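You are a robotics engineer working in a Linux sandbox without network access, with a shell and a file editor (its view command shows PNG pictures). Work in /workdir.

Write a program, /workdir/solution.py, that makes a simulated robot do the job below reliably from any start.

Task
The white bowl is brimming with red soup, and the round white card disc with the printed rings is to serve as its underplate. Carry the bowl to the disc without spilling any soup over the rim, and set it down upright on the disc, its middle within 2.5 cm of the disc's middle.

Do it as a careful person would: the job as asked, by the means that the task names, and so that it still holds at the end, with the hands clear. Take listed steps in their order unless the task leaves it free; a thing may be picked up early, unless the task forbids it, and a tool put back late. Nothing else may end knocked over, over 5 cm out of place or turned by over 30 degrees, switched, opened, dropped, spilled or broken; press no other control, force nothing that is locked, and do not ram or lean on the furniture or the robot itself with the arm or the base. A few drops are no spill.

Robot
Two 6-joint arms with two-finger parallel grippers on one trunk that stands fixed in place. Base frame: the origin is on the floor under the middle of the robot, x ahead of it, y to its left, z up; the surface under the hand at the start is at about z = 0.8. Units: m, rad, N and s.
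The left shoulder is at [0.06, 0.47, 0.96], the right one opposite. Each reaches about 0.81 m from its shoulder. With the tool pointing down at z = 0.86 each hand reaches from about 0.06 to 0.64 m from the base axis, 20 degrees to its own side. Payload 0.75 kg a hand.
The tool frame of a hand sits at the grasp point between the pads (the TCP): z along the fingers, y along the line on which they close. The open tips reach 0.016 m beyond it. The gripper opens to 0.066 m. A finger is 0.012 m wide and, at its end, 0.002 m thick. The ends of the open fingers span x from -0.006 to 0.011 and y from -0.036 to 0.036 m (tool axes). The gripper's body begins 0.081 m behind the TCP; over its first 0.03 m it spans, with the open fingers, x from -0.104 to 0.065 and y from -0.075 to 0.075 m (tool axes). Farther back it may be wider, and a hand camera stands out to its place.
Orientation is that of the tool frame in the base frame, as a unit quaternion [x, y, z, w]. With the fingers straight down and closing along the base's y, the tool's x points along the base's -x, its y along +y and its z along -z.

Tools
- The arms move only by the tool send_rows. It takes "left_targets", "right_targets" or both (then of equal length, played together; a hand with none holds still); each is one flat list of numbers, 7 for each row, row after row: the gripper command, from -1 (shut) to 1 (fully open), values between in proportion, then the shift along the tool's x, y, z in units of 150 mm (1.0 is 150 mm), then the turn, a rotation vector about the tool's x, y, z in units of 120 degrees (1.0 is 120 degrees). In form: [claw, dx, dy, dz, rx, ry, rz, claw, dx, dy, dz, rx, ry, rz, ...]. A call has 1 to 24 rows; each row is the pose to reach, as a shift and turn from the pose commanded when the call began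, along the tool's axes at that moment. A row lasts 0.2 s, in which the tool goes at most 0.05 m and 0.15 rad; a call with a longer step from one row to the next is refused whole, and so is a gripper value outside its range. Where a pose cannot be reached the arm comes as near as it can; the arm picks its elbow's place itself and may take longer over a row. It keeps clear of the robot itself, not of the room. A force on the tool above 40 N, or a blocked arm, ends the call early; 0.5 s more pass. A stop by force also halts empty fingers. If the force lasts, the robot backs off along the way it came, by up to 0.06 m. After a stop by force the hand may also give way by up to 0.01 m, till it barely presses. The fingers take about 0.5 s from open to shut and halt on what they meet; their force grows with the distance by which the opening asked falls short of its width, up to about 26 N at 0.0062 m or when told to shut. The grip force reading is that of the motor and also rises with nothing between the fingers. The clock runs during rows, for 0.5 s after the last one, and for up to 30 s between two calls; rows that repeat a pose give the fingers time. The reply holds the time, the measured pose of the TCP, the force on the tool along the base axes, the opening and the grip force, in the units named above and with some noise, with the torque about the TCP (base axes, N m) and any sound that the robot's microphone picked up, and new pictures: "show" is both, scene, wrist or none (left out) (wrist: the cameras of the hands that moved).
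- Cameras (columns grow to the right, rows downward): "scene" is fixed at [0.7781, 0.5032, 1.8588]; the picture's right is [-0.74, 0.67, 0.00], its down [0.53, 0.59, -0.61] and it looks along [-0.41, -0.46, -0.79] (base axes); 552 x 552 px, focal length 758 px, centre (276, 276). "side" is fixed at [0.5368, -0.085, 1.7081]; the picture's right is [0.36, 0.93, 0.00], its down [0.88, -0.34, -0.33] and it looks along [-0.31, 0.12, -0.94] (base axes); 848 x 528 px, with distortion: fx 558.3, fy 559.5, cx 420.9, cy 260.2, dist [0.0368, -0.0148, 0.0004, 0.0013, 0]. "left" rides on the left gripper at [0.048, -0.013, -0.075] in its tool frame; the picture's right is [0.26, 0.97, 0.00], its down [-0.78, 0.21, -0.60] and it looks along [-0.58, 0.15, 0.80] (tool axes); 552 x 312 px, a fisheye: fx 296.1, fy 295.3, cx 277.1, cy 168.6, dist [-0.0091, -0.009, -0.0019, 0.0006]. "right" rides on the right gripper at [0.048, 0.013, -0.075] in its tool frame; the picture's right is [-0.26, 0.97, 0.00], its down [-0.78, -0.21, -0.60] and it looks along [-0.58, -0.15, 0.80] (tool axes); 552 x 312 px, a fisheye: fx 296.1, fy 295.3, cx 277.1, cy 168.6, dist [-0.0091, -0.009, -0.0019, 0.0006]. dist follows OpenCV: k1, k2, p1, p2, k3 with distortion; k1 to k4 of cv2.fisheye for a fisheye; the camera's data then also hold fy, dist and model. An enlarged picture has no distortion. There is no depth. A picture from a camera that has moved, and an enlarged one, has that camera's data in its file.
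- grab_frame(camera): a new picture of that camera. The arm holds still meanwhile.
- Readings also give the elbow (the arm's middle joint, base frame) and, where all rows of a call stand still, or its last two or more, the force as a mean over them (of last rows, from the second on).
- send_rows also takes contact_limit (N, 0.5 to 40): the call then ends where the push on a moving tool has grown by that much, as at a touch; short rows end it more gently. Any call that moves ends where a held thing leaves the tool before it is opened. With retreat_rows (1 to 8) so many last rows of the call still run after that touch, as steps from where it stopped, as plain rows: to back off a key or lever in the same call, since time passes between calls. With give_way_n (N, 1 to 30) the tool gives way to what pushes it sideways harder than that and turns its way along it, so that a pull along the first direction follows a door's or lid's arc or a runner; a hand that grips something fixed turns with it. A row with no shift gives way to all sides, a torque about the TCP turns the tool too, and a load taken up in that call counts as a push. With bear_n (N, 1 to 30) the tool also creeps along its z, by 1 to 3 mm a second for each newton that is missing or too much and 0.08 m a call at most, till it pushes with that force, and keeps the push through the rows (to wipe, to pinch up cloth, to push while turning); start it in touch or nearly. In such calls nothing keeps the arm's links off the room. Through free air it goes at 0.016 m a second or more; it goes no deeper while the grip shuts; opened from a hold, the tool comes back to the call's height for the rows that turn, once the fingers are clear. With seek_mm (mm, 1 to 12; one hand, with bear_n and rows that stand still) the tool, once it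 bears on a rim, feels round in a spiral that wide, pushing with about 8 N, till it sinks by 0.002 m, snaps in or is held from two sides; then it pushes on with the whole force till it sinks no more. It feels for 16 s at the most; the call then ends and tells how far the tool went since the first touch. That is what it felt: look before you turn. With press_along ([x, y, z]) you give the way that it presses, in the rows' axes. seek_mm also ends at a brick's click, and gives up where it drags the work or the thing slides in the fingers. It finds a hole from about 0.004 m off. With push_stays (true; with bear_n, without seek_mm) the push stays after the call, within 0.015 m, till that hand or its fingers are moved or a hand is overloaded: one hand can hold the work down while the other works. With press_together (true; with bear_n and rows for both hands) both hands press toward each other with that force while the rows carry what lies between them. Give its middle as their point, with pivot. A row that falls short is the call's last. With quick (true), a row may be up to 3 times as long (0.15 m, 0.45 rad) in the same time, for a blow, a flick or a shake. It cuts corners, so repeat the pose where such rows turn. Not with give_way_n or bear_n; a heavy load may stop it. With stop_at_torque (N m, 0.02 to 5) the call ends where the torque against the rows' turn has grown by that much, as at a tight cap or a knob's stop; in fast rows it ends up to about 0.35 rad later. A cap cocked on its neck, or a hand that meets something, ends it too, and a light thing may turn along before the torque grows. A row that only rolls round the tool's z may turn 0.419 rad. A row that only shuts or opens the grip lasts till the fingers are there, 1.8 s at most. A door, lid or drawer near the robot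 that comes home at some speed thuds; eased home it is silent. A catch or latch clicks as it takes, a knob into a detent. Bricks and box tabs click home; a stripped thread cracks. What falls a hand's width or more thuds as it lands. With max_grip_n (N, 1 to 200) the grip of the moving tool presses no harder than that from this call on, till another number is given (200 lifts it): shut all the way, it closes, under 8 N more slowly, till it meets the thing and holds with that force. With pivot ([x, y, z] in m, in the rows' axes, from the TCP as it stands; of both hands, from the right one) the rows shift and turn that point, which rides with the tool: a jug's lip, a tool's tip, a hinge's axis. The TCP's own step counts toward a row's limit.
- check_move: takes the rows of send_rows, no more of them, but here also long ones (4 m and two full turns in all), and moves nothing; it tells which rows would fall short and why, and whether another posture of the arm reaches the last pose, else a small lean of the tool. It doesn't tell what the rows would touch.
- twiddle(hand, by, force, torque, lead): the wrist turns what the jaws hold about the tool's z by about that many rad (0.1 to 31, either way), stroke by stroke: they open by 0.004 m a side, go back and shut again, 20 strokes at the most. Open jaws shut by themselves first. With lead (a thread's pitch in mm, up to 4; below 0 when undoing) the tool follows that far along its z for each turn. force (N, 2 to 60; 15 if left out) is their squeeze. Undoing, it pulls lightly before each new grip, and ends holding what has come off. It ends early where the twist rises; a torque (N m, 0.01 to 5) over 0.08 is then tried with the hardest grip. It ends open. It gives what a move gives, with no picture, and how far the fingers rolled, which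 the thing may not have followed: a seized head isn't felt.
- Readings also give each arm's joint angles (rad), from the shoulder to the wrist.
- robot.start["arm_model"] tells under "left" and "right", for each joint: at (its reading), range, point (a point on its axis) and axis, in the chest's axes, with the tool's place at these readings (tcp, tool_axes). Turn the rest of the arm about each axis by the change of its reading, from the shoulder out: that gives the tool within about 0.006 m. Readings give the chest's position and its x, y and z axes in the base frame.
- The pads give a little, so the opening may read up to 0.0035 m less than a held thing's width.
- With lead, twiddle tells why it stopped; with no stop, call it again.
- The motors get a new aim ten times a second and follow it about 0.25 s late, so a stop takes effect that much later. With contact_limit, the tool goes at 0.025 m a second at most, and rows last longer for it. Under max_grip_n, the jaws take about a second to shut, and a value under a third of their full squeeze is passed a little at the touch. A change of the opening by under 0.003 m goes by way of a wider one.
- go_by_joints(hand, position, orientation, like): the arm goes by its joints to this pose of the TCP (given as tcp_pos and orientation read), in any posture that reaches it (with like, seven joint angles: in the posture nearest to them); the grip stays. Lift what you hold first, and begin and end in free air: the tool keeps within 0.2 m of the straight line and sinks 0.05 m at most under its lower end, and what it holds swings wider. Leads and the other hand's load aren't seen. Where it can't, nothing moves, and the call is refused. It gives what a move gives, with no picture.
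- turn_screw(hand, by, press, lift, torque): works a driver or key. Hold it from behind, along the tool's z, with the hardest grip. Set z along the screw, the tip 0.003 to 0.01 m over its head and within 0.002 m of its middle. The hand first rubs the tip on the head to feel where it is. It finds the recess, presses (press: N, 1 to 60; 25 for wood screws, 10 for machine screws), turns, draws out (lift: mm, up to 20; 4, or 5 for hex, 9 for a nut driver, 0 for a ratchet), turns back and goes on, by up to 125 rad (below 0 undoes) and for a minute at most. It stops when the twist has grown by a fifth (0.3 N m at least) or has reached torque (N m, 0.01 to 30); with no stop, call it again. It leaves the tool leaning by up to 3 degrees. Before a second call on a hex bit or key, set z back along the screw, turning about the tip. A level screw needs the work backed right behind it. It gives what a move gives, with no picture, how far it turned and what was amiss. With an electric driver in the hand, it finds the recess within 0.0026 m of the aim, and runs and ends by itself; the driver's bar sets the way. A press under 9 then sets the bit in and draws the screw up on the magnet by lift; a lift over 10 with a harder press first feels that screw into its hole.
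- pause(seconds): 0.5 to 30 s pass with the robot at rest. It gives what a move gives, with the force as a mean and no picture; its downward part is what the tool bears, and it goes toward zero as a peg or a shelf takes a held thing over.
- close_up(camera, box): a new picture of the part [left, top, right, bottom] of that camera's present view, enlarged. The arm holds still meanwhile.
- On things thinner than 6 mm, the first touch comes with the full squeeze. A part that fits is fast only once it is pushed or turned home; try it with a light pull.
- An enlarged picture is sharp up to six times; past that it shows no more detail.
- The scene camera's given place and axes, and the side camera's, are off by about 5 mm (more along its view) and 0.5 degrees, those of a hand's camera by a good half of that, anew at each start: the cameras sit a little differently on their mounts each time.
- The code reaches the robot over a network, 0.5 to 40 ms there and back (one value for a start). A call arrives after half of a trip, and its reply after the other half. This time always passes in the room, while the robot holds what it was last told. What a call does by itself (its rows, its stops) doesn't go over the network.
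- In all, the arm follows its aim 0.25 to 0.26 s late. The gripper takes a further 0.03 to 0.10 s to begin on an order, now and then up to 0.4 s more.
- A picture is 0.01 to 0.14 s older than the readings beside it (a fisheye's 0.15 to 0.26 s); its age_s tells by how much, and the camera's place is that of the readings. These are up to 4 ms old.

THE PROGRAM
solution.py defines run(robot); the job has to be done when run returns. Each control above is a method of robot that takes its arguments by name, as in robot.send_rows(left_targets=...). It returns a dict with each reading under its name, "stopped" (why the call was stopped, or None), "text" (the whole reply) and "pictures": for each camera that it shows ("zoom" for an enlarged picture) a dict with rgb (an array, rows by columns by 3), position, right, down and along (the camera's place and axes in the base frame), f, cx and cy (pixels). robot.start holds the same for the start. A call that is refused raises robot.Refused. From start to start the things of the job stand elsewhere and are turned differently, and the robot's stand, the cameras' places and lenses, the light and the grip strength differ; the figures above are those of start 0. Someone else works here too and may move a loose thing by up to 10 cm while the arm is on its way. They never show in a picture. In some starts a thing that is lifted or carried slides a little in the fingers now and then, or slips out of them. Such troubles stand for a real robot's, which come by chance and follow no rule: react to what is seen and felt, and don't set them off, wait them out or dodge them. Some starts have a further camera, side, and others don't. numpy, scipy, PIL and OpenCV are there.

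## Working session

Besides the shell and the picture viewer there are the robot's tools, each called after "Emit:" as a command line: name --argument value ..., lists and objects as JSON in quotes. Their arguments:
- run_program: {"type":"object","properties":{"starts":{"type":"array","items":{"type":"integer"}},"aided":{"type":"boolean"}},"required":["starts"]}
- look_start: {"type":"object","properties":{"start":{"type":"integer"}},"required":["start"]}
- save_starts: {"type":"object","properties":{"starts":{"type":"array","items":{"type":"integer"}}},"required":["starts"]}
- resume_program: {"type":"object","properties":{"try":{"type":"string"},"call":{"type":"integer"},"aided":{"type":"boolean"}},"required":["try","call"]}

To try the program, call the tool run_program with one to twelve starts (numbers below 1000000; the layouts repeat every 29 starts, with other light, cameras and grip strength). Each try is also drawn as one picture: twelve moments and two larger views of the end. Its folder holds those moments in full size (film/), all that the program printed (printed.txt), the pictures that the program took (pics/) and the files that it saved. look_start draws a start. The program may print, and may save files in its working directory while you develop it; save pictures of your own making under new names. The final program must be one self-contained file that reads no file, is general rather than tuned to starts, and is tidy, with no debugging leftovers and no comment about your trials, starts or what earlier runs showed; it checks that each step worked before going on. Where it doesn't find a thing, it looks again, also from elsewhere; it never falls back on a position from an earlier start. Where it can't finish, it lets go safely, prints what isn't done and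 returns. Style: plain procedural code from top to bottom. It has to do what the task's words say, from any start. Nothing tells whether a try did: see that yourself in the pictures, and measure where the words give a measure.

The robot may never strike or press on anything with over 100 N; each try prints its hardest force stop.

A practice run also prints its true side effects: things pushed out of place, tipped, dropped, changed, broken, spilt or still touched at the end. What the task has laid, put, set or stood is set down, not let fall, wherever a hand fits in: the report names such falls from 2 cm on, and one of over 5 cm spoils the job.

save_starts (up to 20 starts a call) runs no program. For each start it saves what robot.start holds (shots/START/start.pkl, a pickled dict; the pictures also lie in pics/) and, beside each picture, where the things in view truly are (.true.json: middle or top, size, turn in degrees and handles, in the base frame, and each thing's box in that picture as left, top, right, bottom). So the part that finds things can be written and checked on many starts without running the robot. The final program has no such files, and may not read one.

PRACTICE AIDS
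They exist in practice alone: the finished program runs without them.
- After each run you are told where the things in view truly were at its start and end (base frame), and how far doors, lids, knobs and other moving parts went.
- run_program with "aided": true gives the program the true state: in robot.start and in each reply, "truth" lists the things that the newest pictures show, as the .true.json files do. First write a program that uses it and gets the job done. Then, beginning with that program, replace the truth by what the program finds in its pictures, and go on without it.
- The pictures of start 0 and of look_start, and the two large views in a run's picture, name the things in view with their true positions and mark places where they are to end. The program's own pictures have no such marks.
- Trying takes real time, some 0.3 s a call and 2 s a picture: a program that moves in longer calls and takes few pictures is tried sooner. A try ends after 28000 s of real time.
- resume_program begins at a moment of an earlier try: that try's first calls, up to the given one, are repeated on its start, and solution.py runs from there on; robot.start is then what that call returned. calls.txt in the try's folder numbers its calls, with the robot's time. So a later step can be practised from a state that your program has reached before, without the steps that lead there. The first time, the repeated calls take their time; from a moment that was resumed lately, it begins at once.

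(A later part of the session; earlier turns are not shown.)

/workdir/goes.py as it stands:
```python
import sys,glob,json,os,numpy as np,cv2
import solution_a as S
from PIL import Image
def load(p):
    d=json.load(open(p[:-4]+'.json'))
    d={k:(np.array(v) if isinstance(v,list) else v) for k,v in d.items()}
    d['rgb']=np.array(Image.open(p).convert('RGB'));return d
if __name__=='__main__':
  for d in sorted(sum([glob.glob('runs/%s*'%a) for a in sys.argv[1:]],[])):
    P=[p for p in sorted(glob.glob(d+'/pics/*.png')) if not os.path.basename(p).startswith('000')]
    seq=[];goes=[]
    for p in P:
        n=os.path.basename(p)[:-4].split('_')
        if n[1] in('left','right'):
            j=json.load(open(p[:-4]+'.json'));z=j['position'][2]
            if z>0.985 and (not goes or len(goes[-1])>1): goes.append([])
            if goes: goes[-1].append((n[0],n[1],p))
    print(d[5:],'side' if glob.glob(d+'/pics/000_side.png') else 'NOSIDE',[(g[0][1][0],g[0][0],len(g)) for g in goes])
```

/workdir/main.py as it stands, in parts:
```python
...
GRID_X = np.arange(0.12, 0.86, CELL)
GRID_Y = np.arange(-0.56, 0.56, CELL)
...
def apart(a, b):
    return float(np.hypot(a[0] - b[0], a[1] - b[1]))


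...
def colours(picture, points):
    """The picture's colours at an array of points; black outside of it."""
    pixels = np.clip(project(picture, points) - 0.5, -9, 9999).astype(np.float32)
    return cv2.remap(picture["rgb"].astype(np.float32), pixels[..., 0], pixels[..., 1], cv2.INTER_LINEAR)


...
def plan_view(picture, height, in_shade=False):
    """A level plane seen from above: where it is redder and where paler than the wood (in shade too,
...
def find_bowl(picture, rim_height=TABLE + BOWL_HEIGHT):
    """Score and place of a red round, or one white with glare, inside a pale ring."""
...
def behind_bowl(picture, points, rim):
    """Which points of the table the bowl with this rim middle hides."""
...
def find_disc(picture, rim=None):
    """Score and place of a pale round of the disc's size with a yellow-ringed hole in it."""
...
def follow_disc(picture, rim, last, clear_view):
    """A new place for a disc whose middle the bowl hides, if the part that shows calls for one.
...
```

Emit:
run_program --starts '[148,149,150,151,152,153,154,156,157,158,159,160]'

```text
start 148: the program ran to its end; ended at 112 s after 102 calls; force stops 0; side effects: none; picture: runs/049_start148/film.png
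truly, at the start (base frame, m): bead bowl middle [0.259, -0.057, 0.826], turned 136.0 degrees; braiding disc middle [0.515, 0.055, 0.801], turned 179.0 degrees; gift box lid middle [0.545, 0.355, 0.824], turned -86.0 degrees; gift box middle [0.545, 0.355, 0.815], turned -86.0 degrees; crimp bead packet middle [0.695, -0.046, 0.802], turned -90.0 degrees; eye pin bag middle [0.718, -0.108, 0.801], turned -90.0 degrees; crimp tube packet middle [0.703, 0.032, 0.804], turned -90.0 degrees; drop earring middle [0.72, -0.02, 0.806], turned -90.0 degrees
truly, at the end (base frame, m): bead bowl middle [0.515, 0.054, 0.827], turned 165.0 degrees; braiding disc middle [0.518, 0.053, 0.801], turned 179.0 degrees; spray bottle trigger middle [0.342, 0.625, 1.025], turned to -0.0 degrees (shut 0.0, open 20.0); spray bottle middle [0.305, 0.625, 0.935], turned -180.0 degrees; gift box lid middle [0.545, 0.355, 0.824], turned -86.0 degrees; sponge middle [0.415, 0.625, 0.816]; chasing hammer middle [0.273, -0.697, 0.812], turned 88.0 degrees; steel bench block middle [0.545, -0.47, 0.81], turned -85.0 degrees; gift box middle [0.545, 0.355, 0.815], turned -86.0 degrees; order card middle [0.385, -0.635, 0.8], turned -87.0 degrees; rubber stamp middle [0.54, -0.58, 0.839], turned -10.0 degrees; silver bangle middle [0.545, 0.53, 0.804], turned -90.0 degrees; measuring jug middle [0.335, 0.77, 0.872], turned 110.0 degrees; resin pendant middle [0.613, 0.473, 0.803], turned -30.0 degrees; copper blank middle [0.615, -0.475, 0.801], turned -90.0 degrees; silver ring middle [0.615, 0.53, 0.803], turned -90.0 degrees
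truly, parts that move: spray bottle trigger turns from 0 (shut) to 20 (open) degrees: -0 at the start, -0 to -0 on the way, -0 at the end; tweezer leg turns from 0 (shut) to 8 (open) degrees: -0 at the start, -0 to -0 on the way, -0 at the end; head pin bag zip turns from 0 (shut) to 80 (open) degrees: -0 at the start, -0 to -0 on the way, -0 at the end; dark bracelet last link turns from 0 (shut) to 100 (open) degrees: -0 at the start, -0 to -0 on the way, -0 at the end
The bowl stands on the disc, about 3 mm from its middle.

start 149: the program ran to its end; ended at 183 s after 164 calls; force stops 0; side effects: none; picture: runs/049_start149/film.png
truly, at the start (base frame, m): bead bowl middle [0.466, -0.122, 0.826], turned 65.0 degrees; braiding disc middle [0.531, 0.119, 0.801], turned 102.0 degrees; steel bench block middle [0.545, -0.47, 0.81], turned -85.0 degrees; leather tag middle [0.662, -0.424, 0.801], turned -96.0 degrees; copper blank middle [0.615, -0.475, 0.801], turned -90.0 degrees; gift box lid middle [0.545, 0.355, 0.824], turned -86.0 degrees; eye pin bag middle [0.717, -0.108, 0.801], turned -90.0 degrees; gift box middle [0.545, 0.355, 0.815], turned -86.0 degrees; crimp bead packet middle [0.695, -0.046, 0.802], turned -90.0 degrees; leather tag middle [0.7, -0.42, 0.801], turned -82.0 degrees; rubber stamp middle [0.54, -0.58, 0.839], turned -10.0 degrees; toggle bar middle [0.731, -0.051, 0.802], turned -90.0 degrees; cord hank middle [0.757, -0.099, 0.807], turned -90.0 degrees; green zip bag middle [0.762, -0.109, 0.807], turned -90.0 degrees; drop earring middle [0.72, -0.021, 0.806], turned -90.0 degrees; large zip bag middle [0.789, -0.158, 0.804], turned -90.0 degrees
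truly, at the end (base frame, m): bead bowl middle [0.533, 0.118, 0.827], turned 79.0 degrees; braiding disc middle [0.532, 0.118, 0.801], turned 102.0 degrees; spray bottle middle [0.305, 0.625, 0.935], turned 180.0 degrees; gift box lid middle [0.545, 0.355, 0.824], turned -86.0 degrees; sponge middle [0.415, 0.625, 0.816]; chasing hammer middle [0.273, -0.697, 0.812], turned 88.0 degrees; gift box middle [0.545, 0.355, 0.815], turned -86.0 degrees; steel bench block middle [0.545, -0.47, 0.81], turned -85.0 degrees; order card middle [0.385, -0.635, 0.8], turned -87.0 degrees; silver bangle middle [0.545, 0.53, 0.804], turned -90.0 degrees; rubber stamp middle [0.54, -0.58, 0.839], turned -10.0 degrees; measuring jug middle [0.335, 0.77, 0.872], turned 110.0 degrees; resin pendant middle [0.613, 0.473, 0.803], turned -30.0 degrees; copper blank middle [0.615, -0.475, 0.801], turned -90.0 degrees; silver ring middle [0.615, 0.53, 0.803], turned -90.0 degrees; copper wire reel middle [0.64, 0.385, 0.81], turned -90.0 degrees
truly, parts that move: spray bottle trigger turns from 0 (shut) to 20 (open) degrees: -0 at the start, -0 to -0 on the way, -0 at the end; earring hook turns from 0 (shut) to 80 (open) degrees: 0 at the start, 0 to 0 on the way, 0 at the end; dark bracelet last link turns from 0 (shut) to 100 (open) degrees: -0 at the start, -0 to -0 on the way, -0 at the end; dark bracelet tenth link turns from 0 (shut) to 100 (open) degrees: -0 at the start, -0 to -0 on the way, -0 at the end; dark bracelet ninth link turns from 0 (shut) to 100 (open) degrees: -0 at the start, -0 to -0 on the way, -0 at the end; eye pin bag zip turns from 0 (shut) to 80 (open) degrees: -0 at the start, -0 to -0 on the way, -0 at the end; green bag zip turns from 0 (shut) to 80 (open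) degrees: -0 at the start, -0 to -0 on the way, -0 at the end; tweezer leg turns from 0 (shut) to 8 (open) degrees: -0 at the start, -0 to -0 on the way, -0 at the end
The bowl stands on the disc, about 2 mm from its middle.

start 150: the program ran to its end; ended at 182 s after 164 calls; force stops 0; side effects: none; picture: runs/049_start150/film.png
truly, at the start (base frame, m): bead bowl middle [0.457, -0.06, 0.826], turned -154.0 degrees; braiding disc middle [0.499, 0.096, 0.801], turned 58.0 degrees; gift box lid middle [0.545, 0.355, 0.824], turned -86.0 degrees; gift box middle [0.545, 0.355, 0.815], turned -86.0 degrees; dip dish middle [0.655, 0.3, 0.815], turned -90.0 degrees; crimp tube packet middle [0.703, 0.032, 0.804], turned -90.0 degrees; tweezers middle [0.712, 0.157, 0.803], turned -90.0 degrees; tweezer leg middle [0.723, 0.159, 0.803], turned to -0.0 degrees (shut 0.0, open 8.0); head pin bag middle [0.731, 0.105, 0.803], turned -90.0 degrees; copper wire reel middle [0.64, 0.385, 0.81], turned -90.0 degrees; crimp bead packet middle [0.695, -0.046, 0.802], turned -90.0 degrees
truly, at the end (base frame, m): bead bowl middle [0.503, 0.095, 0.827], turned -128.0 degrees; braiding disc middle [0.503, 0.093, 0.801], turned 58.0 degrees; spray bottle middle [0.305, 0.625, 0.935], turned 180.0 degrees; gift box lid middle [0.545, 0.355, 0.824], turned -86.0 degrees; sponge middle [0.415, 0.625, 0.816]; chasing hammer middle [0.273, -0.697, 0.812], turned 88.0 degrees; gift box middle [0.545, 0.355, 0.815], turned -86.0 degrees; steel bench block middle [0.545, -0.47, 0.81], turned -85.0 degrees; order card middle [0.385, -0.635, 0.8], turned -87.0 degrees; rubber stamp middle [0.54, -0.58, 0.839], turned -10.0 degrees; measuring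 jug middle [0.335, 0.77, 0.872], turned 110.0 degrees; resin pendant middle [0.613, 0.473, 0.803], turned -30.0 degrees; copper blank middle [0.615, -0.475, 0.801], turned -90.0 degrees; silver ring middle [0.615, 0.53, 0.803], turned -90.0 degrees; copper wire reel middle [0.64, 0.385, 0.81], turned -90.0 degrees
truly, parts that move: tweezer leg turns from 0 (shut) to 8 (open) degrees: -0 at the start, -0 to -0 on the way, -0 at the end; earring hook turns from 0 (shut) to 80 (open) degrees: 0 at the start, 0 to 0 on the way, 0 at the end; dark bracelet tenth link turns from 0 (shut) to 100 (open) degrees: -0 at the start, -0 to -0 on the way, -0 at the end; dark bracelet eighth link turns from 0 (shut) to 100 (open) degrees: 0 at the start, 0 to 0 on the way, 0 at the end; eye pin bag zip turns from 0 (shut) to 80 (open) degrees: -0 at the start, -0 to -0 on the way, -0 at the end; dark bracelet last link turns from 0 (shut) to 100 (open) degrees: -0 at the start, -0 to -0 on the way, -0 at the end; head pin bag zip turns from 0 (shut) to 80 (open) degrees: -0 at the start, -0 to -0 on the way, -0 at the end
The bowl stands on the disc, about 1 mm from its middle.

start 151: the program ran to its end; ended at 1731 s after 1965 calls; force stops 0; side effects: spilled 1 ml, and the words allow no drop; picture: runs/049_start151/film.png
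truly, at the start (base frame, m): bead bowl middle [0.37, 0.014, 0.826], turned 68.0 degrees; braiding disc middle [0.5, 0.17, 0.801], turned -128.0 degrees; gift box lid middle [0.545, 0.355, 0.824], turned -86.0 degrees; gift box middle [0.545, 0.355, 0.815], turned -86.0 degrees; dip dish middle [0.655, 0.3, 0.815], turned -90.0 degrees; copper wire reel middle [0.64, 0.385, 0.81], turned -90.0 degrees; tweezers middle [0.712, 0.157, 0.803], turned -90.0 degrees; tweezer leg middle [0.723, 0.159, 0.803], turned to -0.0 degrees (shut 0.0, open 8.0); silver bangle middle [0.545, 0.53, 0.804], turned -90.0 degrees; spray bottle middle [0.305, 0.625, 0.935], turned 180.0 degrees
truly, at the end (base frame, m): bead bowl middle [0.427, 0.112, 0.826], turned 51.0 degrees; braiding disc middle [0.485, 0.125, 0.801], turned -138.0 degrees; spray bottle middle [0.305, 0.625, 0.935], turned 180.0 degrees; gift box lid middle [0.545, 0.355, 0.824], turned -86.0 degrees; sponge middle [0.415, 0.625, 0.816]; gift box middle [0.545, 0.355, 0.815], turned -86.0 degrees; steel bench block middle [0.545, -0.47, 0.81], turned -85.0 degrees; chasing hammer middle [0.273, -0.697, 0.812], turned 88.0 degrees; order card middle [0.385, -0.635, 0.8], turned -87.0 degrees; silver bangle middle [0.545, 0.53, 0.804], turned -90.0 degrees; rubber stamp middle [0.54, -0.58, 0.839], turned -10.0 degrees; resin pendant middle [0.613, 0.473, 0.803], turned -30.0 degrees; copper blank middle [0.615, -0.475, 0.801], turned -90.0 degrees; silver ring middle [0.615, 0.53, 0.803], turned -90.0 degrees; copper wire reel middle [0.64, 0.385, 0.81], turned -90.0 degrees
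truly, parts that move: tweezer leg turns from 0 (shut) to 8 (open) degrees: -0 at the start, -0 to -0 on the way, -0 at the end; head pin bag zip turns from 0 (shut) to 80 (open) degrees: -0 at the start, -0 to -0 on the way, -0 at the end; amber bracelet first link turns from 0 (shut) to 100 (open) degrees: -0 at the start, -0 to -0 on the way, -0 at the end; amber bracelet second link turns from 0 (shut) to 100 (open) degrees: -0 at the start, -0 to -0 on the way, -0 at the end; spray bottle trigger turns from 0 (shut) to 20 (open) degrees: -0 at the start, -0 to -0 on the way, -0 at the end
Not done: the bowl stands 6.1 cm from the disc's middle.

start 152: the program ran to its end; ended at 114 s after 107 calls; force stops 0; side effects: none; picture: runs/049_start152/film.png
truly, at the start (base frame, m): bead bowl middle [0.407, -0.082, 0.826], turned 46.0 degrees; braiding disc middle [0.453, 0.121, 0.801], turned -49.0 degrees; gift box lid middle [0.545, 0.355, 0.824], turned -86.0 degrees; gift box middle [0.545, 0.355, 0.815], turned -86.0 degrees; dip dish middle [0.655, 0.3, 0.815], turned -90.0 degrees; crimp tube packet middle [0.703, 0.032, 0.804], turned -90.0 degrees; tweezers middle [0.712, 0.157, 0.803], turned -90.0 degrees; copper wire reel middle [0.64, 0.385, 0.81], turned -90.0 degrees; crimp bead packet middle [0.695, -0.046, 0.802], turned -90.0 degrees; tweezer leg middle [0.723, 0.159, 0.803], turned to -0.0 degrees (shut 0.0, open 8.0); head pin bag middle [0.731, 0.105, 0.803], turned -90.0 degrees
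truly, at the end (base frame, m): bead bowl middle [0.452, 0.117, 0.827], turned 60.0 degrees; braiding disc middle [0.456, 0.12, 0.801], turned -49.0 degrees; spray bottle middle [0.305, 0.625, 0.935], turned 180.0 degrees; gift box lid middle [0.545, 0.355, 0.824], turned -86.0 degrees; chasing hammer middle [0.273, -0.697, 0.812], turned 88.0 degrees; gift box middle [0.545, 0.355, 0.815], turned -86.0 degrees; steel bench block middle [0.545, -0.47, 0.81], turned -85.0 degrees; order card middle [0.385, -0.635, 0.8], turned -87.0 degrees; silver bangle middle [0.545, 0.53, 0.804], turned -90.0 degrees; rubber stamp middle [0.54, -0.58, 0.839], turned -10.0 degrees; measuring jug middle [0.335, 0.77, 0.872], turned 110.0 degrees; resin pendant middle [0.613, 0.473, 0.803], turned -30.0 degrees; copper blank middle [0.615, -0.475, 0.801], turned -90.0 degrees; silver ring middle [0.615, 0.53, 0.803], turned -90.0 degrees; copper wire reel middle [0.64, 0.385, 0.81], turned -90.0 degrees
truly, parts that move: tweezer leg turns from 0 (shut) to 8 (open) degrees: -0 at the start, -0 to -0 on the way, -0 at the end; dark bracelet last link turns from 0 (shut) to 100 (open) degrees: -0 at the start, -0 to -0 on the way, -0 at the end; eye pin bag zip turns from 0 (shut) to 80 (open) degrees: -0 at the start, -0 to -0 on the way, -0 at the end; head pin bag zip turns from 0 (shut) to 80 (open) degrees: -0 at the start, -0 to -0 on the way, -0 at the end; amber bracelet first link turns from 0 (shut) to 100 (open) degrees: -0 at the start, -0 to -0 on the way, -0 at the end
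The bowl stands on the disc, about 2 mm from its middle.

start 153: the program ran to its end; ended at 244 s after 215 calls; force stops 0; side effects: spilled 3 ml or g; spilled 3 ml, and the words allow no drop; something was spilt; picture: runs/049_start153/film.png
truly, at the start (base frame, m): bead bowl middle [0.449, -0.158, 0.826], turned -83.0 degrees; braiding disc middle [0.504, 0.073, 0.801], turned 33.0 degrees; gift box lid middle [0.545, 0.405, 0.824], turned -86.0 degrees; gift box middle [0.545, 0.405, 0.815], turned -86.0 degrees; crimp tube packet middle [0.703, 0.082, 0.804], turned -90.0 degrees; crimp bead packet middle [0.695, 0.004, 0.802], turned -90.0 degrees; dip dish middle [0.655, 0.35, 0.815], turned -90.0 degrees; head pin bag middle [0.731, 0.155, 0.803], turned -90.0 degrees; drop earring middle [0.72, 0.029, 0.806], turned -90.0 degrees; tweezers middle [0.712, 0.207, 0.803], turned -90.0 degrees; tweezer leg middle [0.723, 0.209, 0.803], turned to -0.0 degrees (shut 0.0, open 8.0)
truly, at the end (base frame, m): bead bowl middle [0.496, 0.073, 0.827], turned -50.0 degrees; braiding disc middle [0.503, 0.072, 0.801], turned 31.0 degrees; spray bottle middle [0.305, 0.675, 0.935], turned 180.0 degrees; chasing hammer middle [0.273, -0.647, 0.812], turned 88.0 degrees; order card middle [0.385, -0.585, 0.8], turned -87.0 degrees; gift box lid middle [0.545, 0.405, 0.824], turned -86.0 degrees; rubber stamp middle [0.54, -0.53, 0.839], turned -10.0 degrees; steel bench block middle [0.545, -0.42, 0.81], turned -85.0 degrees; gift box middle [0.545, 0.405, 0.815], turned -86.0 degrees; sponge middle [0.415, 0.675, 0.816]; silver bangle middle [0.545, 0.58, 0.804], turned -90.0 degrees; copper blank middle [0.615, -0.425, 0.801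], turned -90.0 degrees; resin pendant middle [0.613, 0.523, 0.803], turned -30.0 degrees; copper wire reel middle [0.64, 0.435, 0.81], turned -90.0 degrees; silver ring middle [0.615, 0.58, 0.803], turned -90.0 degrees; dip dish middle [0.655, 0.35, 0.815], turned -90.0 degrees
truly, parts that move: tweezer leg turns from 0 (shut) to 8 (open) degrees: -0 at the start, -0 to -0 on the way, -0 at the end; eye pin bag zip turns from 0 (shut) to 80 (open) degrees: -0 at the start, -0 to -0 on the way, -0 at the end; green bag zip turns from 0 (shut) to 80 (open) degrees: -0 at the start, -0 to -0 on the way, -0 at the end; dark bracelet last link turns from 0 (shut) to 100 (open) degrees: -0 at the start, -0 to -0 on the way, -0 at the end; earring hook turns from 0 (shut) to 80 (open) degrees: 0 at the start, 0 to 0 on the way, 0 at the end
The bowl stands on the disc, about 5 mm from its middle.

start 154: the program ran to its end; ended at 110 s after 101 calls; force stops 0; side effects: none; picture: runs/049_start154/film.png
truly, at the start (base frame, m): bead bowl middle [0.344, 0.009, 0.826], turned 161.0 degrees; braiding disc middle [0.545, 0.172, 0.801], turned -134.0 degrees; gift box lid middle [0.545, 0.355, 0.824], turned -86.0 degrees; gift box middle [0.545, 0.355, 0.815], turned -86.0 degrees; spray bottle trigger middle [0.342, 0.625, 1.025], turned to -0.0 degrees (shut 0.0, open 20.0)
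truly, at the end (base frame, m): bead bowl middle [0.548, 0.172, 0.827], turned -175.0 degrees; braiding disc middle [0.546, 0.171, 0.801], turned -134.0 degrees; spray bottle trigger middle [0.342, 0.625, 1.025], turned to -0.0 degrees (shut 0.0, open 20.0); spray bottle middle [0.305, 0.625, 0.935], turned 180.0 degrees; gift box lid middle [0.545, 0.355, 0.824], turned -86.0 degrees; sponge middle [0.415, 0.625, 0.816]; chasing hammer middle [0.273, -0.697, 0.812], turned 88.0 degrees; steel bench block middle [0.545, -0.47, 0.81], turned -85.0 degrees; gift box middle [0.545, 0.355, 0.815], turned -86.0 degrees; order card middle [0.385, -0.635, 0.8], turned -87.0 degrees; rubber stamp middle [0.54, -0.58, 0.839], turned -10.0 degrees; silver bangle middle [0.545, 0.53, 0.804], turned -90.0 degrees; measuring jug middle [0.335, 0.77, 0.872], turned 110.0 degrees; resin pendant middle [0.613, 0.473, 0.803], turned -30.0 degrees; copper blank middle [0.615, -0.475, 0.801], turned -90.0 degrees; silver ring middle [0.615, 0.53, 0.803], turned -90.0 degrees
truly, parts that move: spray bottle trigger turns from 0 (shut) to 20 (open) degrees: -0 at the start, -0 to -0 on the way, -0 at the end; tweezer leg turns from 0 (shut) to 8 (open) degrees: -0 at the start, -0 to -0 on the way, -0 at the end; head pin bag zip turns from 0 (shut) to 80 (open) degrees: -0 at the start, -0 to -0 on the way, -0 at the end; amber bracelet first link turns from 0 (shut) to 100 (open) degrees: -0 at the start, -0 to -0 on the way, -0 at the end; amber bracelet second link turns from 0 (shut) to 100 (open) degrees: -0 at the start, -0 to -0 on the way, -0 at the end
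The bowl stands on the disc, about 2 mm from its middle.

start 156: the program ran to its end; ended at 188 s after 175 calls; force stops 0; side effects: none; picture: runs/049_start156/film.png
truly, at the start (base frame, m): bead bowl middle [0.369, -0.291, 0.826], turned -9.0 degrees; braiding disc middle [0.465, 0.094, 0.801], turned -115.0 degrees; gift box lid middle [0.545, 0.305, 0.824], turned -86.0 degrees; gift box middle [0.545, 0.305, 0.815], turned -86.0 degrees; steel bench block middle [0.545, -0.52, 0.81], turned -85.0 degrees; dip dish middle [0.655, 0.25, 0.815], turned -90.0 degrees; crimp tube packet middle [0.703, -0.018, 0.804], turned -90.0 degrees; tweezers middle [0.712, 0.107, 0.803], turned -90.0 degrees; tweezer leg middle [0.723, 0.109, 0.803], turned to -0.0 degrees (shut 0.0, open 8.0); head pin bag middle [0.731, 0.055, 0.803], turned -90.0 degrees; copper wire reel middle [0.64, 0.335, 0.81], turned -90.0 degrees; copper blank middle [0.615, -0.525, 0.801], turned -90.0 degrees
truly, at the end (base frame, m): bead bowl middle [0.469, 0.091, 0.827], turned 34.0 degrees; braiding disc middle [0.468, 0.091, 0.801], turned -115.0 degrees; spray bottle middle [0.305, 0.575, 0.935], turned 180.0 degrees; sponge middle [0.415, 0.575, 0.816]; gift box lid middle [0.545, 0.305, 0.824], turned -86.0 degrees; silver bangle middle [0.545, 0.48, 0.804], turned -90.0 degrees; steel bench block middle [0.545, -0.52, 0.81], turned -85.0 degrees; gift box middle [0.545, 0.305, 0.815], turned -86.0 degrees; chasing hammer middle [0.273, -0.747, 0.812], turned 88.0 degrees; order card middle [0.385, -0.685, 0.8], turned -87.0 degrees; rubber stamp middle [0.54, -0.63, 0.839], turned -10.0 degrees; resin pendant middle [0.613, 0.423, 0.803], turned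 -30.0 degrees; silver ring middle [0.615, 0.48, 0.803], turned -90.0 degrees; copper blank middle [0.615, -0.525, 0.801], turned -90.0 degrees; copper wire reel middle [0.64, 0.335, 0.81], turned -90.0 degrees
truly, parts that move: tweezer leg turns from 0 (shut) to 8 (open) degrees: -0 at the start, -0 to -0 on the way, -0 at the end; eye pin bag zip turns from 0 (shut) to 80 (open) degrees: -0 at the start, -0 to -0 on the way, -0 at the end; dark bracelet last link turns from 0 (shut) to 100 (open) degrees: -0 at the start, -0 to -0 on the way, -0 at the end; head pin bag zip turns from 0 (shut) to 80 (open) degrees: -0 at the start, -0 to -0 on the way, -0 at the end; amber bracelet first link turns from 0 (shut) to 100 (open) degrees: -0 at the start, -0 to -0 on the way, -0 at the end
The bowl stands on the disc, about 5 mm from its middle.

start 157: the program ran to its end; ended at 106 s after 97 calls; force stops 0; side effects: none; picture: runs/049_start157/film.png
truly, at the start (base frame, m): bead bowl middle [0.38, 0.018, 0.826], turned -172.0 degrees; braiding disc middle [0.59, 0.157, 0.801], turned 36.0 degrees; gift box lid middle [0.545, 0.355, 0.824], turned -86.0 degrees; gift box middle [0.545, 0.355, 0.815], turned -86.0 degrees; spray bottle trigger middle [0.342, 0.625, 1.025], turned to -0.0 degrees (shut 0.0, open 20.0); spray bottle middle [0.305, 0.625, 0.935], turned 180.0 degrees; dip dish middle [0.655, 0.3, 0.815], turned -90.0 degrees; copper wire reel middle [0.64, 0.385, 0.81], turned -90.0 degrees; silver bangle middle [0.545, 0.53, 0.804], turned -90.0 degrees; resin pendant middle [0.613, 0.473, 0.803], turned -30.0 degrees; sponge middle [0.415, 0.625, 0.816]
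truly, at the end (base frame, m): bead bowl middle [0.593, 0.156, 0.827], turned -144.0 degrees; braiding disc middle [0.592, 0.156, 0.801], turned 36.0 degrees; gift box lid middle [0.545, 0.355, 0.824], turned -86.0 degrees; chasing hammer middle [0.273, -0.697, 0.812], turned 88.0 degrees; steel bench block middle [0.545, -0.47, 0.81], turned -85.0 degrees; order card middle [0.385, -0.635, 0.8], turned -87.0 degrees; gift box middle [0.545, 0.355, 0.815], turned -86.0 degrees; rubber stamp middle [0.54, -0.58, 0.839], turned -10.0 degrees; silver bangle middle [0.545, 0.53, 0.804], turned -90.0 degrees; resin pendant middle [0.613, 0.473, 0.803], turned -30.0 degrees; copper blank middle [0.615, -0.475, 0.801], turned -90.0 degrees; copper wire reel middle [0.64, 0.385, 0.81], turned -90.0 degrees; silver ring middle [0.615, 0.53, 0.803], turned -90.0 degrees; leather tag middle [0.662, -0.424, 0.801], turned -96.0 degrees
truly, parts that move: spray bottle trigger turns from 0 (shut) to 20 (open) degrees: -0 at the start, -0 to -0 on the way, -0 at the end; tweezer leg turns from 0 (shut) to 8 (open) degrees: -0 at the start, -0 to -0 on the way, -0 at the end; head pin bag zip turns from 0 (shut) to 80 (open) degrees: -0 at the start, -0 to -0 on the way, -0 at the end; amber bracelet first link turns from 0 (shut) to 100 (open) degrees: -0 at the start, -0 to -0 on the way, -0 at the end
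The bowl stands on the disc, about 3 mm from its middle.

start 158: the program ran to its end; ended at 104 s after 91 calls; force stops 0; side effects: none; picture: runs/049_start158/film.png
truly, at the start (base frame, m): bead bowl middle [0.326, -0.038, 0.826], turned 26.0 degrees; braiding disc middle [0.48, 0.032, 0.801], turned -118.0 degrees; gift box lid middle [0.545, 0.355, 0.824], turned -86.0 degrees; gift box middle [0.545, 0.355, 0.815], turned -86.0 degrees; dip dish middle [0.655, 0.3, 0.815], turned -90.0 degrees
truly, at the end (base frame, m): bead bowl middle [0.482, 0.03, 0.827], turned 42.0 degrees; braiding disc middle [0.484, 0.029, 0.801], turned -117.0 degrees; spray bottle middle [0.305, 0.625, 0.935], turned 180.0 degrees; gift box lid middle [0.545, 0.355, 0.824], turned -86.0 degrees; sponge middle [0.415, 0.625, 0.816]; chasing hammer middle [0.273, -0.697, 0.812], turned 88.0 degrees; steel bench block middle [0.545, -0.47, 0.81], turned -85.0 degrees; gift box middle [0.545, 0.355, 0.815], turned -86.0 degrees; order card middle [0.385, -0.635, 0.8], turned -87.0 degrees; rubber stamp middle [0.54, -0.58, 0.839], turned -10.0 degrees; silver bangle middle [0.545, 0.53, 0.804], turned -90.0 degrees; measuring jug middle [0.335, 0.77, 0.872], turned 110.0 degrees; copper blank middle [0.615, -0.475, 0.801], turned -90.0 degrees; copper wire reel middle [0.64, 0.385, 0.81], turned -90.0 degrees
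truly, parts that move: spray bottle trigger turns from 0 (shut) to 20 (open) degrees: -0 at the start, -0 to -0 on the way, -0 at the end; tweezer leg turns from 0 (shut) to 8 (open) degrees: -0 at the start, -0 to -0 on the way, -0 at the end; dark bracelet last link turns from 0 (shut) to 100 (open) degrees: -0 at the start, -0 to -0 on the way, -0 at the end
The bowl stands on the disc, about 3 mm from its middle.

start 159: the program ran to its end; ended at 164 s after 140 calls; force stops 0; side effects: none; picture: runs/049_start159/film.png
truly, at the start (base frame, m): bead bowl middle [0.455, -0.067, 0.826], turned 11.0 degrees; braiding disc middle [0.571, 0.071, 0.801], turned 52.0 degrees; gift box lid middle [0.595, 0.355, 0.824], turned -86.0 degrees; gift box middle [0.595, 0.355, 0.815], turned -86.0 degrees
truly, at the end (base frame, m): bead bowl middle [0.574, 0.067, 0.827], turned 30.0 degrees; braiding disc middle [0.575, 0.068, 0.801], turned 52.0 degrees; spray bottle middle [0.355, 0.625, 0.935], turned -180.0 degrees; chasing hammer middle [0.323, -0.697, 0.812], turned 88.0 degrees; order card middle [0.435, -0.635, 0.8], turned -87.0 degrees; gift box lid middle [0.595, 0.355, 0.824], turned -86.0 degrees; steel bench block middle [0.595, -0.47, 0.81], turned -85.0 degrees; gift box middle [0.595, 0.355, 0.815], turned -86.0 degrees; rubber stamp middle [0.59, -0.58, 0.839], turned -10.0 degrees; silver bangle middle [0.595, 0.53, 0.804], turned -90.0 degrees; measuring jug middle [0.385, 0.77, 0.872], turned 110.0 degrees; resin pendant middle [0.663, 0.473, 0.803], turned -30.0 degrees
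truly, parts that move: spray bottle trigger turns from 0 (shut) to 20 (open) degrees: -0 at the start, -0 to -0 on the way, -0 at the end; eye pin bag zip turns from 0 (shut) to 80 (open) degrees: -0 at the start, -0 to -0 on the way, -0 at the end; dark bracelet last link turns from 0 (shut) to 100 (open) degrees: -0 at the start, -0 to -0 on the way, -0 at the end; tweezer leg turns from 0 (shut) to 8 (open) degrees: -0 at the start, -0 to -0 on the way, -0 at the end; head pin bag zip turns from 0 (shut) to 80 (open) degrees: -0 at the start, -0 to -0 on the way, -0 at the end
The bowl stands on the disc, about 4 mm from its middle.

start 160: the program ran to its end; ended at 112 s after 106 calls; force stops 0; side effects: none; picture: runs/049_start160/film.png
truly, at the start (base frame, m): bead bowl middle [0.366, -0.117, 0.826], turned 80.0 degrees; braiding disc middle [0.507, 0.1, 0.801], turned 82.0 degrees; gift box lid middle [0.545, 0.355, 0.824], turned -86.0 degrees; gift box middle [0.545, 0.355, 0.815], turned -86.0 degrees; crimp bead packet middle [0.695, -0.046, 0.802], turned -90.0 degrees; eye pin bag middle [0.717, -0.108, 0.801], turned -90.0 degrees; steel bench block middle [0.545, -0.47, 0.81], turned -85.0 degrees
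truly, at the end (base frame, m): bead bowl middle [0.509, 0.098, 0.827], turned 105.0 degrees; braiding disc middle [0.508, 0.099, 0.801], turned 82.0 degrees; spray bottle middle [0.305, 0.625, 0.935], turned 180.0 degrees; gift box lid middle [0.545, 0.355, 0.824], turned -86.0 degrees; sponge middle [0.415, 0.625, 0.816]; chasing hammer middle [0.273, -0.697, 0.812], turned 88.0 degrees; gift box middle [0.545, 0.355, 0.815], turned -86.0 degrees; steel bench block middle [0.545, -0.47, 0.81], turned -85.0 degrees; order card middle [0.385, -0.635, 0.8], turned -87.0 degrees; silver bangle middle [0.545, 0.53, 0.804], turned -90.0 degrees; rubber stamp middle [0.54, -0.58, 0.839], turned -10.0 degrees; measuring jug middle [0.335, 0.77, 0.872], turned 110.0 degrees; resin pendant middle [0.613, 0.473, 0.803], turned -30.0 degrees; copper blank middle [0.615, -0.475, 0.801], turned -90.0 degrees; silver ring middle [0.615, 0.53, 0.803], turned -90.0 degrees; copper wire reel middle [0.64, 0.385, 0.81], turned -90.0 degrees
truly, parts that move: spray bottle trigger turns from 0 (shut) to 20 (open) degrees: -0 at the start, -0 to -0 on the way, -0 at the end; tweezer leg turns from 0 (shut) to 8 (open) degrees: -0 at the start, -0 to -0 on the way, -0 at the end; green bag zip turns from 0 (shut) to 80 (open) degrees: -0 at the start, -0 to -0 on the way, -0 at the end; eye pin bag zip turns from 0 (shut) to 80 (open) degrees: -0 at the start, -0 to -0 on the way, -0 at the end; dark bracelet last link turns from 0 (shut) to 100 (open) degrees: -0 at the start, -0 to -0 on the way, -0 at the end; head pin bag zip turns from 0 (shut) to 80 (open) degrees: -0 at the start, -0 to -0 on the way, -0 at the end; amber bracelet first link turns from 0 (shut) to 100 (open)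 degrees: -0 at the start, -0 to -0 on the way, -0 at the end; amber bracelet second link turns from 0 (shut) to 100 (open) degrees: -0 at the start, -0 to -0 on the way, -0 at the end
The bowl stands on the disc, about 3 mm from its middle.
```

View /workdir/runs/049_start151/film.png

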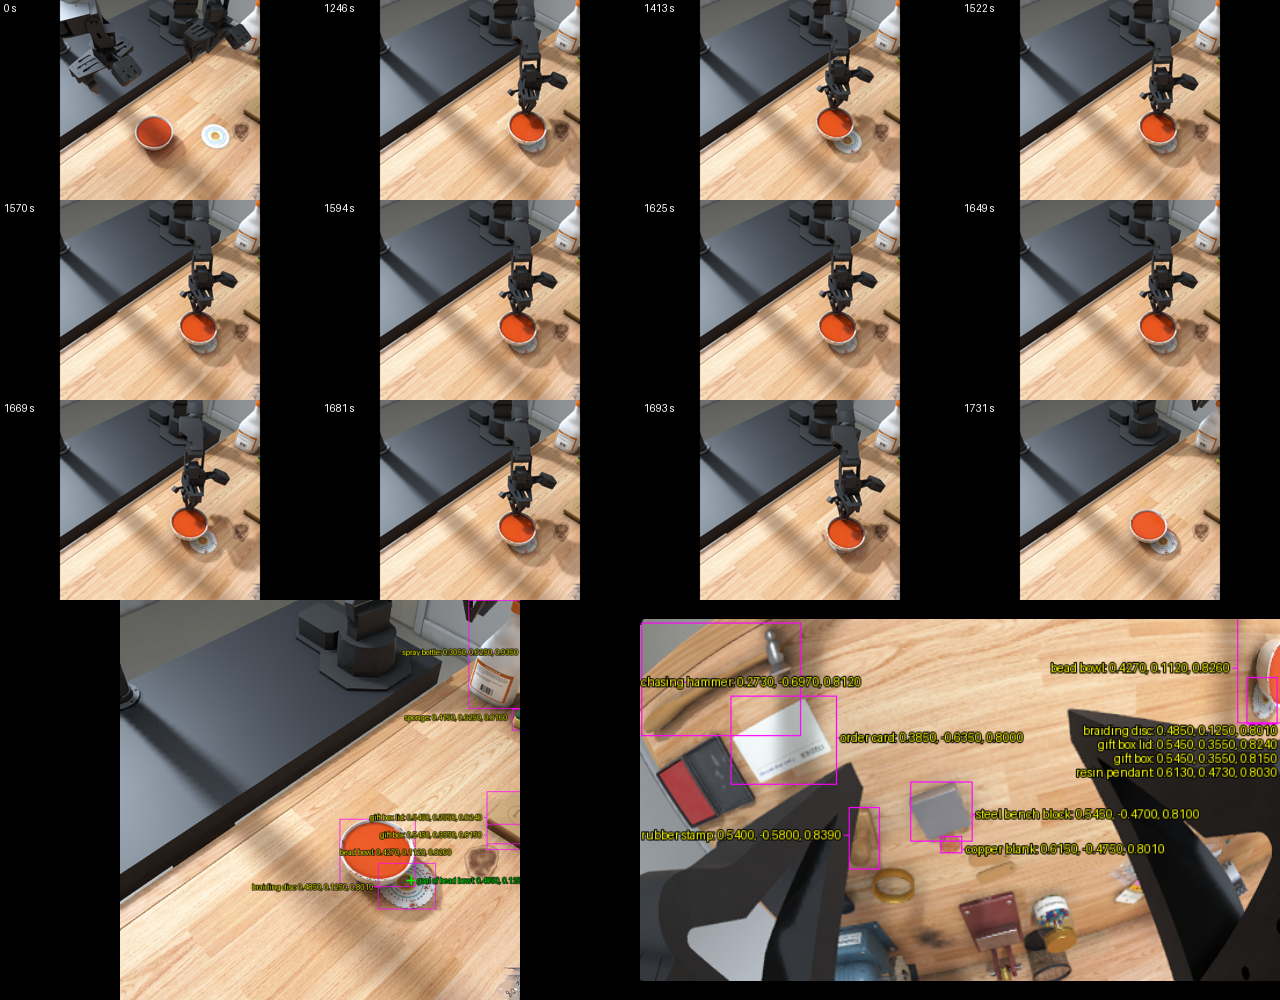

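```bash
cd /workdir && cat seat3.py; cat rp.py; cat mk.py; ls runs/049_start151 | head; ls runs/049_start151/pics | wc -l; head -70 runs/049_start151/calls.txt | cut -c1-200
```

```text
import sys,glob,os,numpy as np,solution_a as S
from goes import load
# rim height over its standing height (mm), picture by picture; '!' where the bowl went down in the fingers
for d in sorted(sum([glob.glob('runs/%s*'%a) for a in sys.argv[1:]],[])):
    o=[];rel=None
    for p in sorted(glob.glob(d+'/pics/*.png')):
        n=os.path.basename(p)[:-4].split('_')
        if n[0]=='000' or n[1] not in('left','right'): continue
        P=load(p);A=np.stack([P['right'],P['down'],P['along']],1)
        if P['position'][2]>0.985: o.append('\n   '+n[1][0]+n[0]+':');rel=None;k=0;floor=None;continue
        k+=1
        if rel is None or k<3:
            sc,c=S.find_bowl(P)
            if sc>0.3 or rel is None: last=c
            g={'centre':last,'normal':S.UP,'up':S.UP,'depth':S.SOUP_DEPTH}
        else: g={'centre':P['position']+A@rel[0],'normal':A@rel[1],'up':A@rel[1],'depth':S.SOUP_DEPTH}
        f=S.best_fit([S.fit_bowl(P,g,sp,sn) for sp,sn in(((0.003,0.02,0.05,1e-4),(0.012,0.005,0.002)),((0.015,0.08,0.05,1e-4),(0.02,0.01,0.005,0.002)))],10)
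        if not f: o.append('?');continue
        last=f['centre'];new=(A.T@(f['centre']-P['position']),A.T@f['normal'])
        if k==2: floor=last[2]
        if k>2 and floor:
            e=(A@(new[0]-rel[0]))[2]*1e3
            o.append('%.0f'%((last[2]-floor)*1e3)+('!%.0f@%s'%(-e,n[0]) if e<-4 and k>4 else ''))
        rel=new
    print(d[5:],*o,flush=True)
import sys,glob,os,numpy as np,final_c as S
from goes import load
d=sys.argv[1];last={}
for p in sorted(glob.glob(d+'/pics/*.png')):
    n,cam=os.path.basename(p)[:-4].split('_')
    if n=='000' or (cam in('left','right') and int(n)<int(sys.argv[2])): continue
    P=load(p);sb,b=S.find_bowl(P,0.855);sd,dd=S.find_disc(P,b if sb>0.36 else None)
    o='%s %-5s bowl %.2f %s disc %.2f %s'%(n,cam,sb,b[:2].round(3),sd,dd[:2].round(3))
    if sd>0.36: last[cam]=dd
    elif sb>0.36 and cam in last and S.apart(b,last[cam])<0.11:
        for c in(False,True):
            f=S.follow_disc(P,b,last[cam],c);o+=' | %s'%(None if f is None else ((f-last[cam])[:2]*1e3).round())
    print(o)
import sys,re
s=open('main.py').read()+open('job.py').read()
if sys.argv[1]=='final': s=''.join(l for l in s.splitlines(True) if '#DEV' not in l)
else: s+='\n'+open('dev.py').read()+'\n'+'\n'.join(sys.argv[2:])+'\n'
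open('solution.py','w').write(s)
calls.txt
film
film.png
pics
printed.txt
solution.py
2072
1 3.1 s send_rows
2 7.9 s send_rows
3 7.9 s grab_frame
4 8.2 s grab_frame
5 9.1 s send_rows
6 13.8 s send_rows
7 13.8 s grab_frame
8 16.4 s send_rows
9 16.4 s grab_frame
10 17.5 s send_rows
11 20.4 s send_rows
12 20.4 s grab_frame
13 21.5 s send_rows
14 23.6 s send_rows
15 28.5 s send_rows
16 29.4 s send_rows
17 30.3 s send_rows
18 31.2 s send_rows
19 32.1 s send_rows
20 33.1 s send_rows
21 34.0 s send_rows
22 34.9 s send_rows
23 34.9 s grab_frame
24 36.9 s send_rows
25 37.8 s send_rows
26 37.8 s grab_frame
27 39.7 s send_rows
28 40.6 s send_rows
29 40.6 s grab_frame
30 42.6 s send_rows
31 43.5 s send_rows
32 43.5 s grab_frame
33 45.5 s send_rows
34 46.4 s send_rows
35 46.4 s grab_frame
36 48.4 s send_rows
37 49.3 s send_rows
38 49.3 s grab_frame
39 49.3 s grab_frame
40 49.6 s grab_frame
41 52.3 s send_rows
42 53.2 s send_rows
43 53.2 s grab_frame
44 53.3 s grab_frame
45 53.5 s grab_frame
46 56.3 s send_rows
47 57.2 s send_rows
48 57.2 s grab_frame
49 57.3 s grab_frame
50 57.6 s grab_frame
51 60.4 s send_rows
52 61.3 s send_rows
53 61.3 s grab_frame
54 61.3 s grab_frame
55 61.6 s grab_frame
56 64.4 s send_rows
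57 65.3 s send_rows
58 65.3 s grab_frame
59 65.4 s grab_frame
60 65.7 s grab_frame
61 68.5 s send_rows
62 69.5 s send_rows
63 69.5 s grab_frame
64 69.5 s grab_frame
65 69.8 s grab_frame
66 72.7 s send_rows
67 73.6 s send_rows
68 73.6 s grab_frame
69 73.7 s grab_frame
70 74.0 s grab_frame
```

```bash
cd /workdir && cat > rp2.py <<'EOF'
import sys,glob,os,numpy as np,importlib
S=importlib.import_module(sys.argv[4] if len(sys.argv)>4 else 'final_e')
from goes import load
d=sys.argv[1];last={}
ps=sorted(glob.glob(d+'/pics/*.png'),key=lambda p:int(os.path.basename(p).split('_')[0]))
for p in ps:
    n,cam=os.path.basename(p)[:-4].split('_')
    if n=='000' or cam in('left','right') or int(n)<int(sys.argv[2]) or int(n)>int(sys.argv[3]): continue
    P=load(p);sb,b=S.find_bowl(P,0.857);sd,dd=S.find_disc(P,b if sb>0.36 else None)
    o='%s %-5s bowl %.2f %s disc %.2f %s'%(n,cam,sb,b[:2].round(3),sd,dd[:2].round(3))
    if sd>0.36: last[cam]=dd
    elif sb>0.36 and cam in last and S.apart(b,last[cam])<0.11:
        for c in(False,True):
            f=S.follow_disc(P,b,last[cam],c);o+=' | %s'%(None if f is None else ((f-last[cam])[:2]*1e3).round())
    print(o)
EOF
python3 rp2.py runs/049_start151 0 160; ls runs/049_start151/pics | head -20
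```

```text
004 scene bowl 0.56 [0.371 0.004] disc 0.43 [0.497 0.161]
005 side  bowl 0.85 [0.367 0.011] disc 0.97 [0.5   0.165]
046 scene bowl 0.63 [0.364 0.004] disc 0.43 [0.497 0.161]
047 side  bowl 0.45 [0.365 0.006] disc 0.93 [0.5   0.165]
051 scene bowl 0.69 [0.382 0.029] disc 0.64 [0.497 0.161]
052 side  bowl 0.46 [0.385 0.03 ] disc 0.89 [0.5   0.166]
056 scene bowl 0.66 [0.405 0.056] disc 0.84 [0.497 0.161]
057 side  bowl 0.49 [0.408 0.057] disc 0.83 [0.5   0.165]
061 scene bowl 0.65 [0.428 0.082] disc 0.93 [0.497 0.161]
062 side  bowl 0.47 [0.431 0.084] disc 0.56 [0.5   0.165]
066 scene bowl 0.66 [0.45  0.107] disc 0.90 [0.498 0.161]
067 side  bowl 0.46 [0.452 0.11 ] disc 0.11 [ 0.161 -0.463] | None | None
071 scene bowl 0.64 [0.472 0.135] disc 0.05 [0.652 0.163] | None | None
072 side  bowl 0.46 [0.474 0.139] disc 0.12 [ 0.162 -0.461] | None | [-34.  49.]
076 scene bowl 0.65 [0.495 0.161] disc 0.11 [0.415 0.457] | [-60.   3.] | [-60.   3.]
077 side  bowl 0.47 [0.497 0.165] disc 0.12 [ 0.162 -0.459] | None | [-8. 59.]
081 scene bowl 0.64 [0.469 0.164] disc 0.06 [0.538 0.12 ] | None | None
082 side  bowl 0.48 [0.473 0.167] disc 0.12 [ 0.162 -0.46 ] | None | [-28.  53.]
086 scene bowl 0.68 [0.447 0.149] disc 0.88 [0.498 0.161]
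087 side  bowl 0.49 [0.45  0.153] disc 0.12 [ 0.162 -0.461] | None | None
091 scene bowl 0.64 [0.47  0.154] disc 0.08 [0.534 0.113] | None | None
092 side  bowl 0.49 [0.472 0.159] disc 0.12 [ 0.162 -0.46 ] | None | [-28.  53.]
096 scene bowl 0.66 [0.497 0.161] disc 0.11 [0.415 0.459] | [-60.   5.] | [-60.   5.]
097 side  bowl 0.47 [0.498 0.165] disc 0.12 [ 0.162 -0.459] | None | [-6. 59.]
101 scene bowl 0.64 [0.469 0.164] disc 0.05 [0.538 0.121] | None | None
102 side  bowl 0.48 [0.472 0.169] disc 0.12 [ 0.162 -0.459] | None | [-28.  53.]
106 scene bowl 0.67 [0.446 0.149] disc 0.89 [0.497 0.161]
107 side  bowl 0.50 [0.45  0.153] disc 0.11 [ 0.162 -0.46 ] | None | [-38.  45.]
111 scene bowl 0.63 [0.471 0.155] disc 0.07 [0.535 0.113] | None | None
112 side  bowl 0.47 [0.473 0.159] disc 0.12 [ 0.162 -0.46 ] | None | [-28.  53.]
116 scene bowl 0.66 [0.496 0.161] disc 0.10 [0.415 0.458] | [-59.   5.] | [-59.   5.]
117 side  bowl 0.48 [0.498 0.165] disc 0.12 [ 0.162 -0.459] | None | [-6. 59.]
121 scene bowl 0.64 [0.467 0.164] disc 0.05 [0.538 0.12 ] | None | None
122 side  bowl 0.48 [0.47  0.169] disc 0.12 [ 0.162 -0.458] | None | [-28.  53.]
126 scene bowl 0.66 [0.445 0.149] disc 0.92 [0.497 0.161]
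127 side  bowl 0.49 [0.448 0.153] disc 0.11 [ 0.162 -0.459] | None | None
131 scene bowl 0.63 [0.469 0.155] disc 0.08 [0.534 0.113] | None | None
132 side  bowl 0.47 [0.471 0.159] disc 0.12 [ 0.162 -0.46 ] | None | [-28.  53.]
136 scene bowl 0.64 [0.497 0.163] disc 0.10 [0.416 0.46 ] | [-59.   7.] | [-59.   7.]
137 side  bowl 0.49 [0.499 0.166] disc 0.12 [ 0.162 -0.459] | None | [-4. 59.]
141 scene bowl 0.64 [0.467 0.167] disc 0.08 [0.499 0.16 ] | None | None
142 side  bowl 0.49 [0.47  0.171] disc 0.12 [ 0.162 -0.459] | None | [-28.  53.]
146 scene bowl 0.65 [0.445 0.155] disc 0.92 [0.497 0.161]
147 side  bowl 0.50 [0.45  0.158] disc 0.11 [ 0.162 -0.459] | None | None
151 scene bowl 0.63 [0.47  0.157] disc 0.07 [0.534 0.114] | None | None
152 side  bowl 0.49 [0.474 0.16 ] disc 0.12 [ 0.162 -0.46 ] | None | [-28.  53.]
156 scene bowl 0.66 [0.496 0.161] disc 0.10 [0.415 0.457] | [-59.   3.] | [-59.   3.]
157 side  bowl 0.49 [0.498 0.166] disc 0.12 [ 0.162 -0.459] | None | [-8. 59.]
000_left.json
000_left.png
000_right.json
000_right.png
000_scene.json
000_scene.png
000_side.json
000_side.png
004_scene.json
004_scene.png
005_side.json
005_side.png
009_left.json
009_left.png
011_left.json
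011_left.png
015_left.json
015_left.png
028_left.json
028_left.png
```

```bash
cd /workdir && cat > pv2.py <<'EOF'
import sys,numpy as np,cv2,importlib
from goes import load
S=importlib.import_module(sys.argv[1])
rows=[]
for p in sys.argv[2:]:
    P=load(p);sb,b=S.find_bowl(P,0.857)
    red,pale,shown,pts=S.plan_view(P,S.DISC_TOP)
    _,pale2,_,_=S.plan_view(P,S.DISC_TOP,True)
    rgb=S.colours(P,pts);hid=S.behind_bowl(P,pts,b)
    i=int((b[0]-S.GRID_X[0])/S.CELL);j=int((b[1]-S.GRID_Y[0])/S.CELL)
    c=lambda a:cv2.resize(np.ascontiguousarray(a[max(i-70,0):i+70,j-70:j+70]).astype(np.uint8),(420,420),interpolation=cv2.INTER_NEAREST)
    f=lambda pl:np.where((shown&~hid)[...,None],np.stack([pl*255]*3,-1),np.where(hid[...,None],[0,90,0],[0,0,120]))
    rows.append(np.hstack([c(rgb),c(f(pale)),c(f(pale2))]))
cv2.imwrite('v/pv2.png',np.vstack(rows)[...,::-1])
EOF
python3 pv2.py final_e runs/049_start151/pics/076_scene.png runs/049_start151/pics/077_side.png
```

```text
(no output)
```

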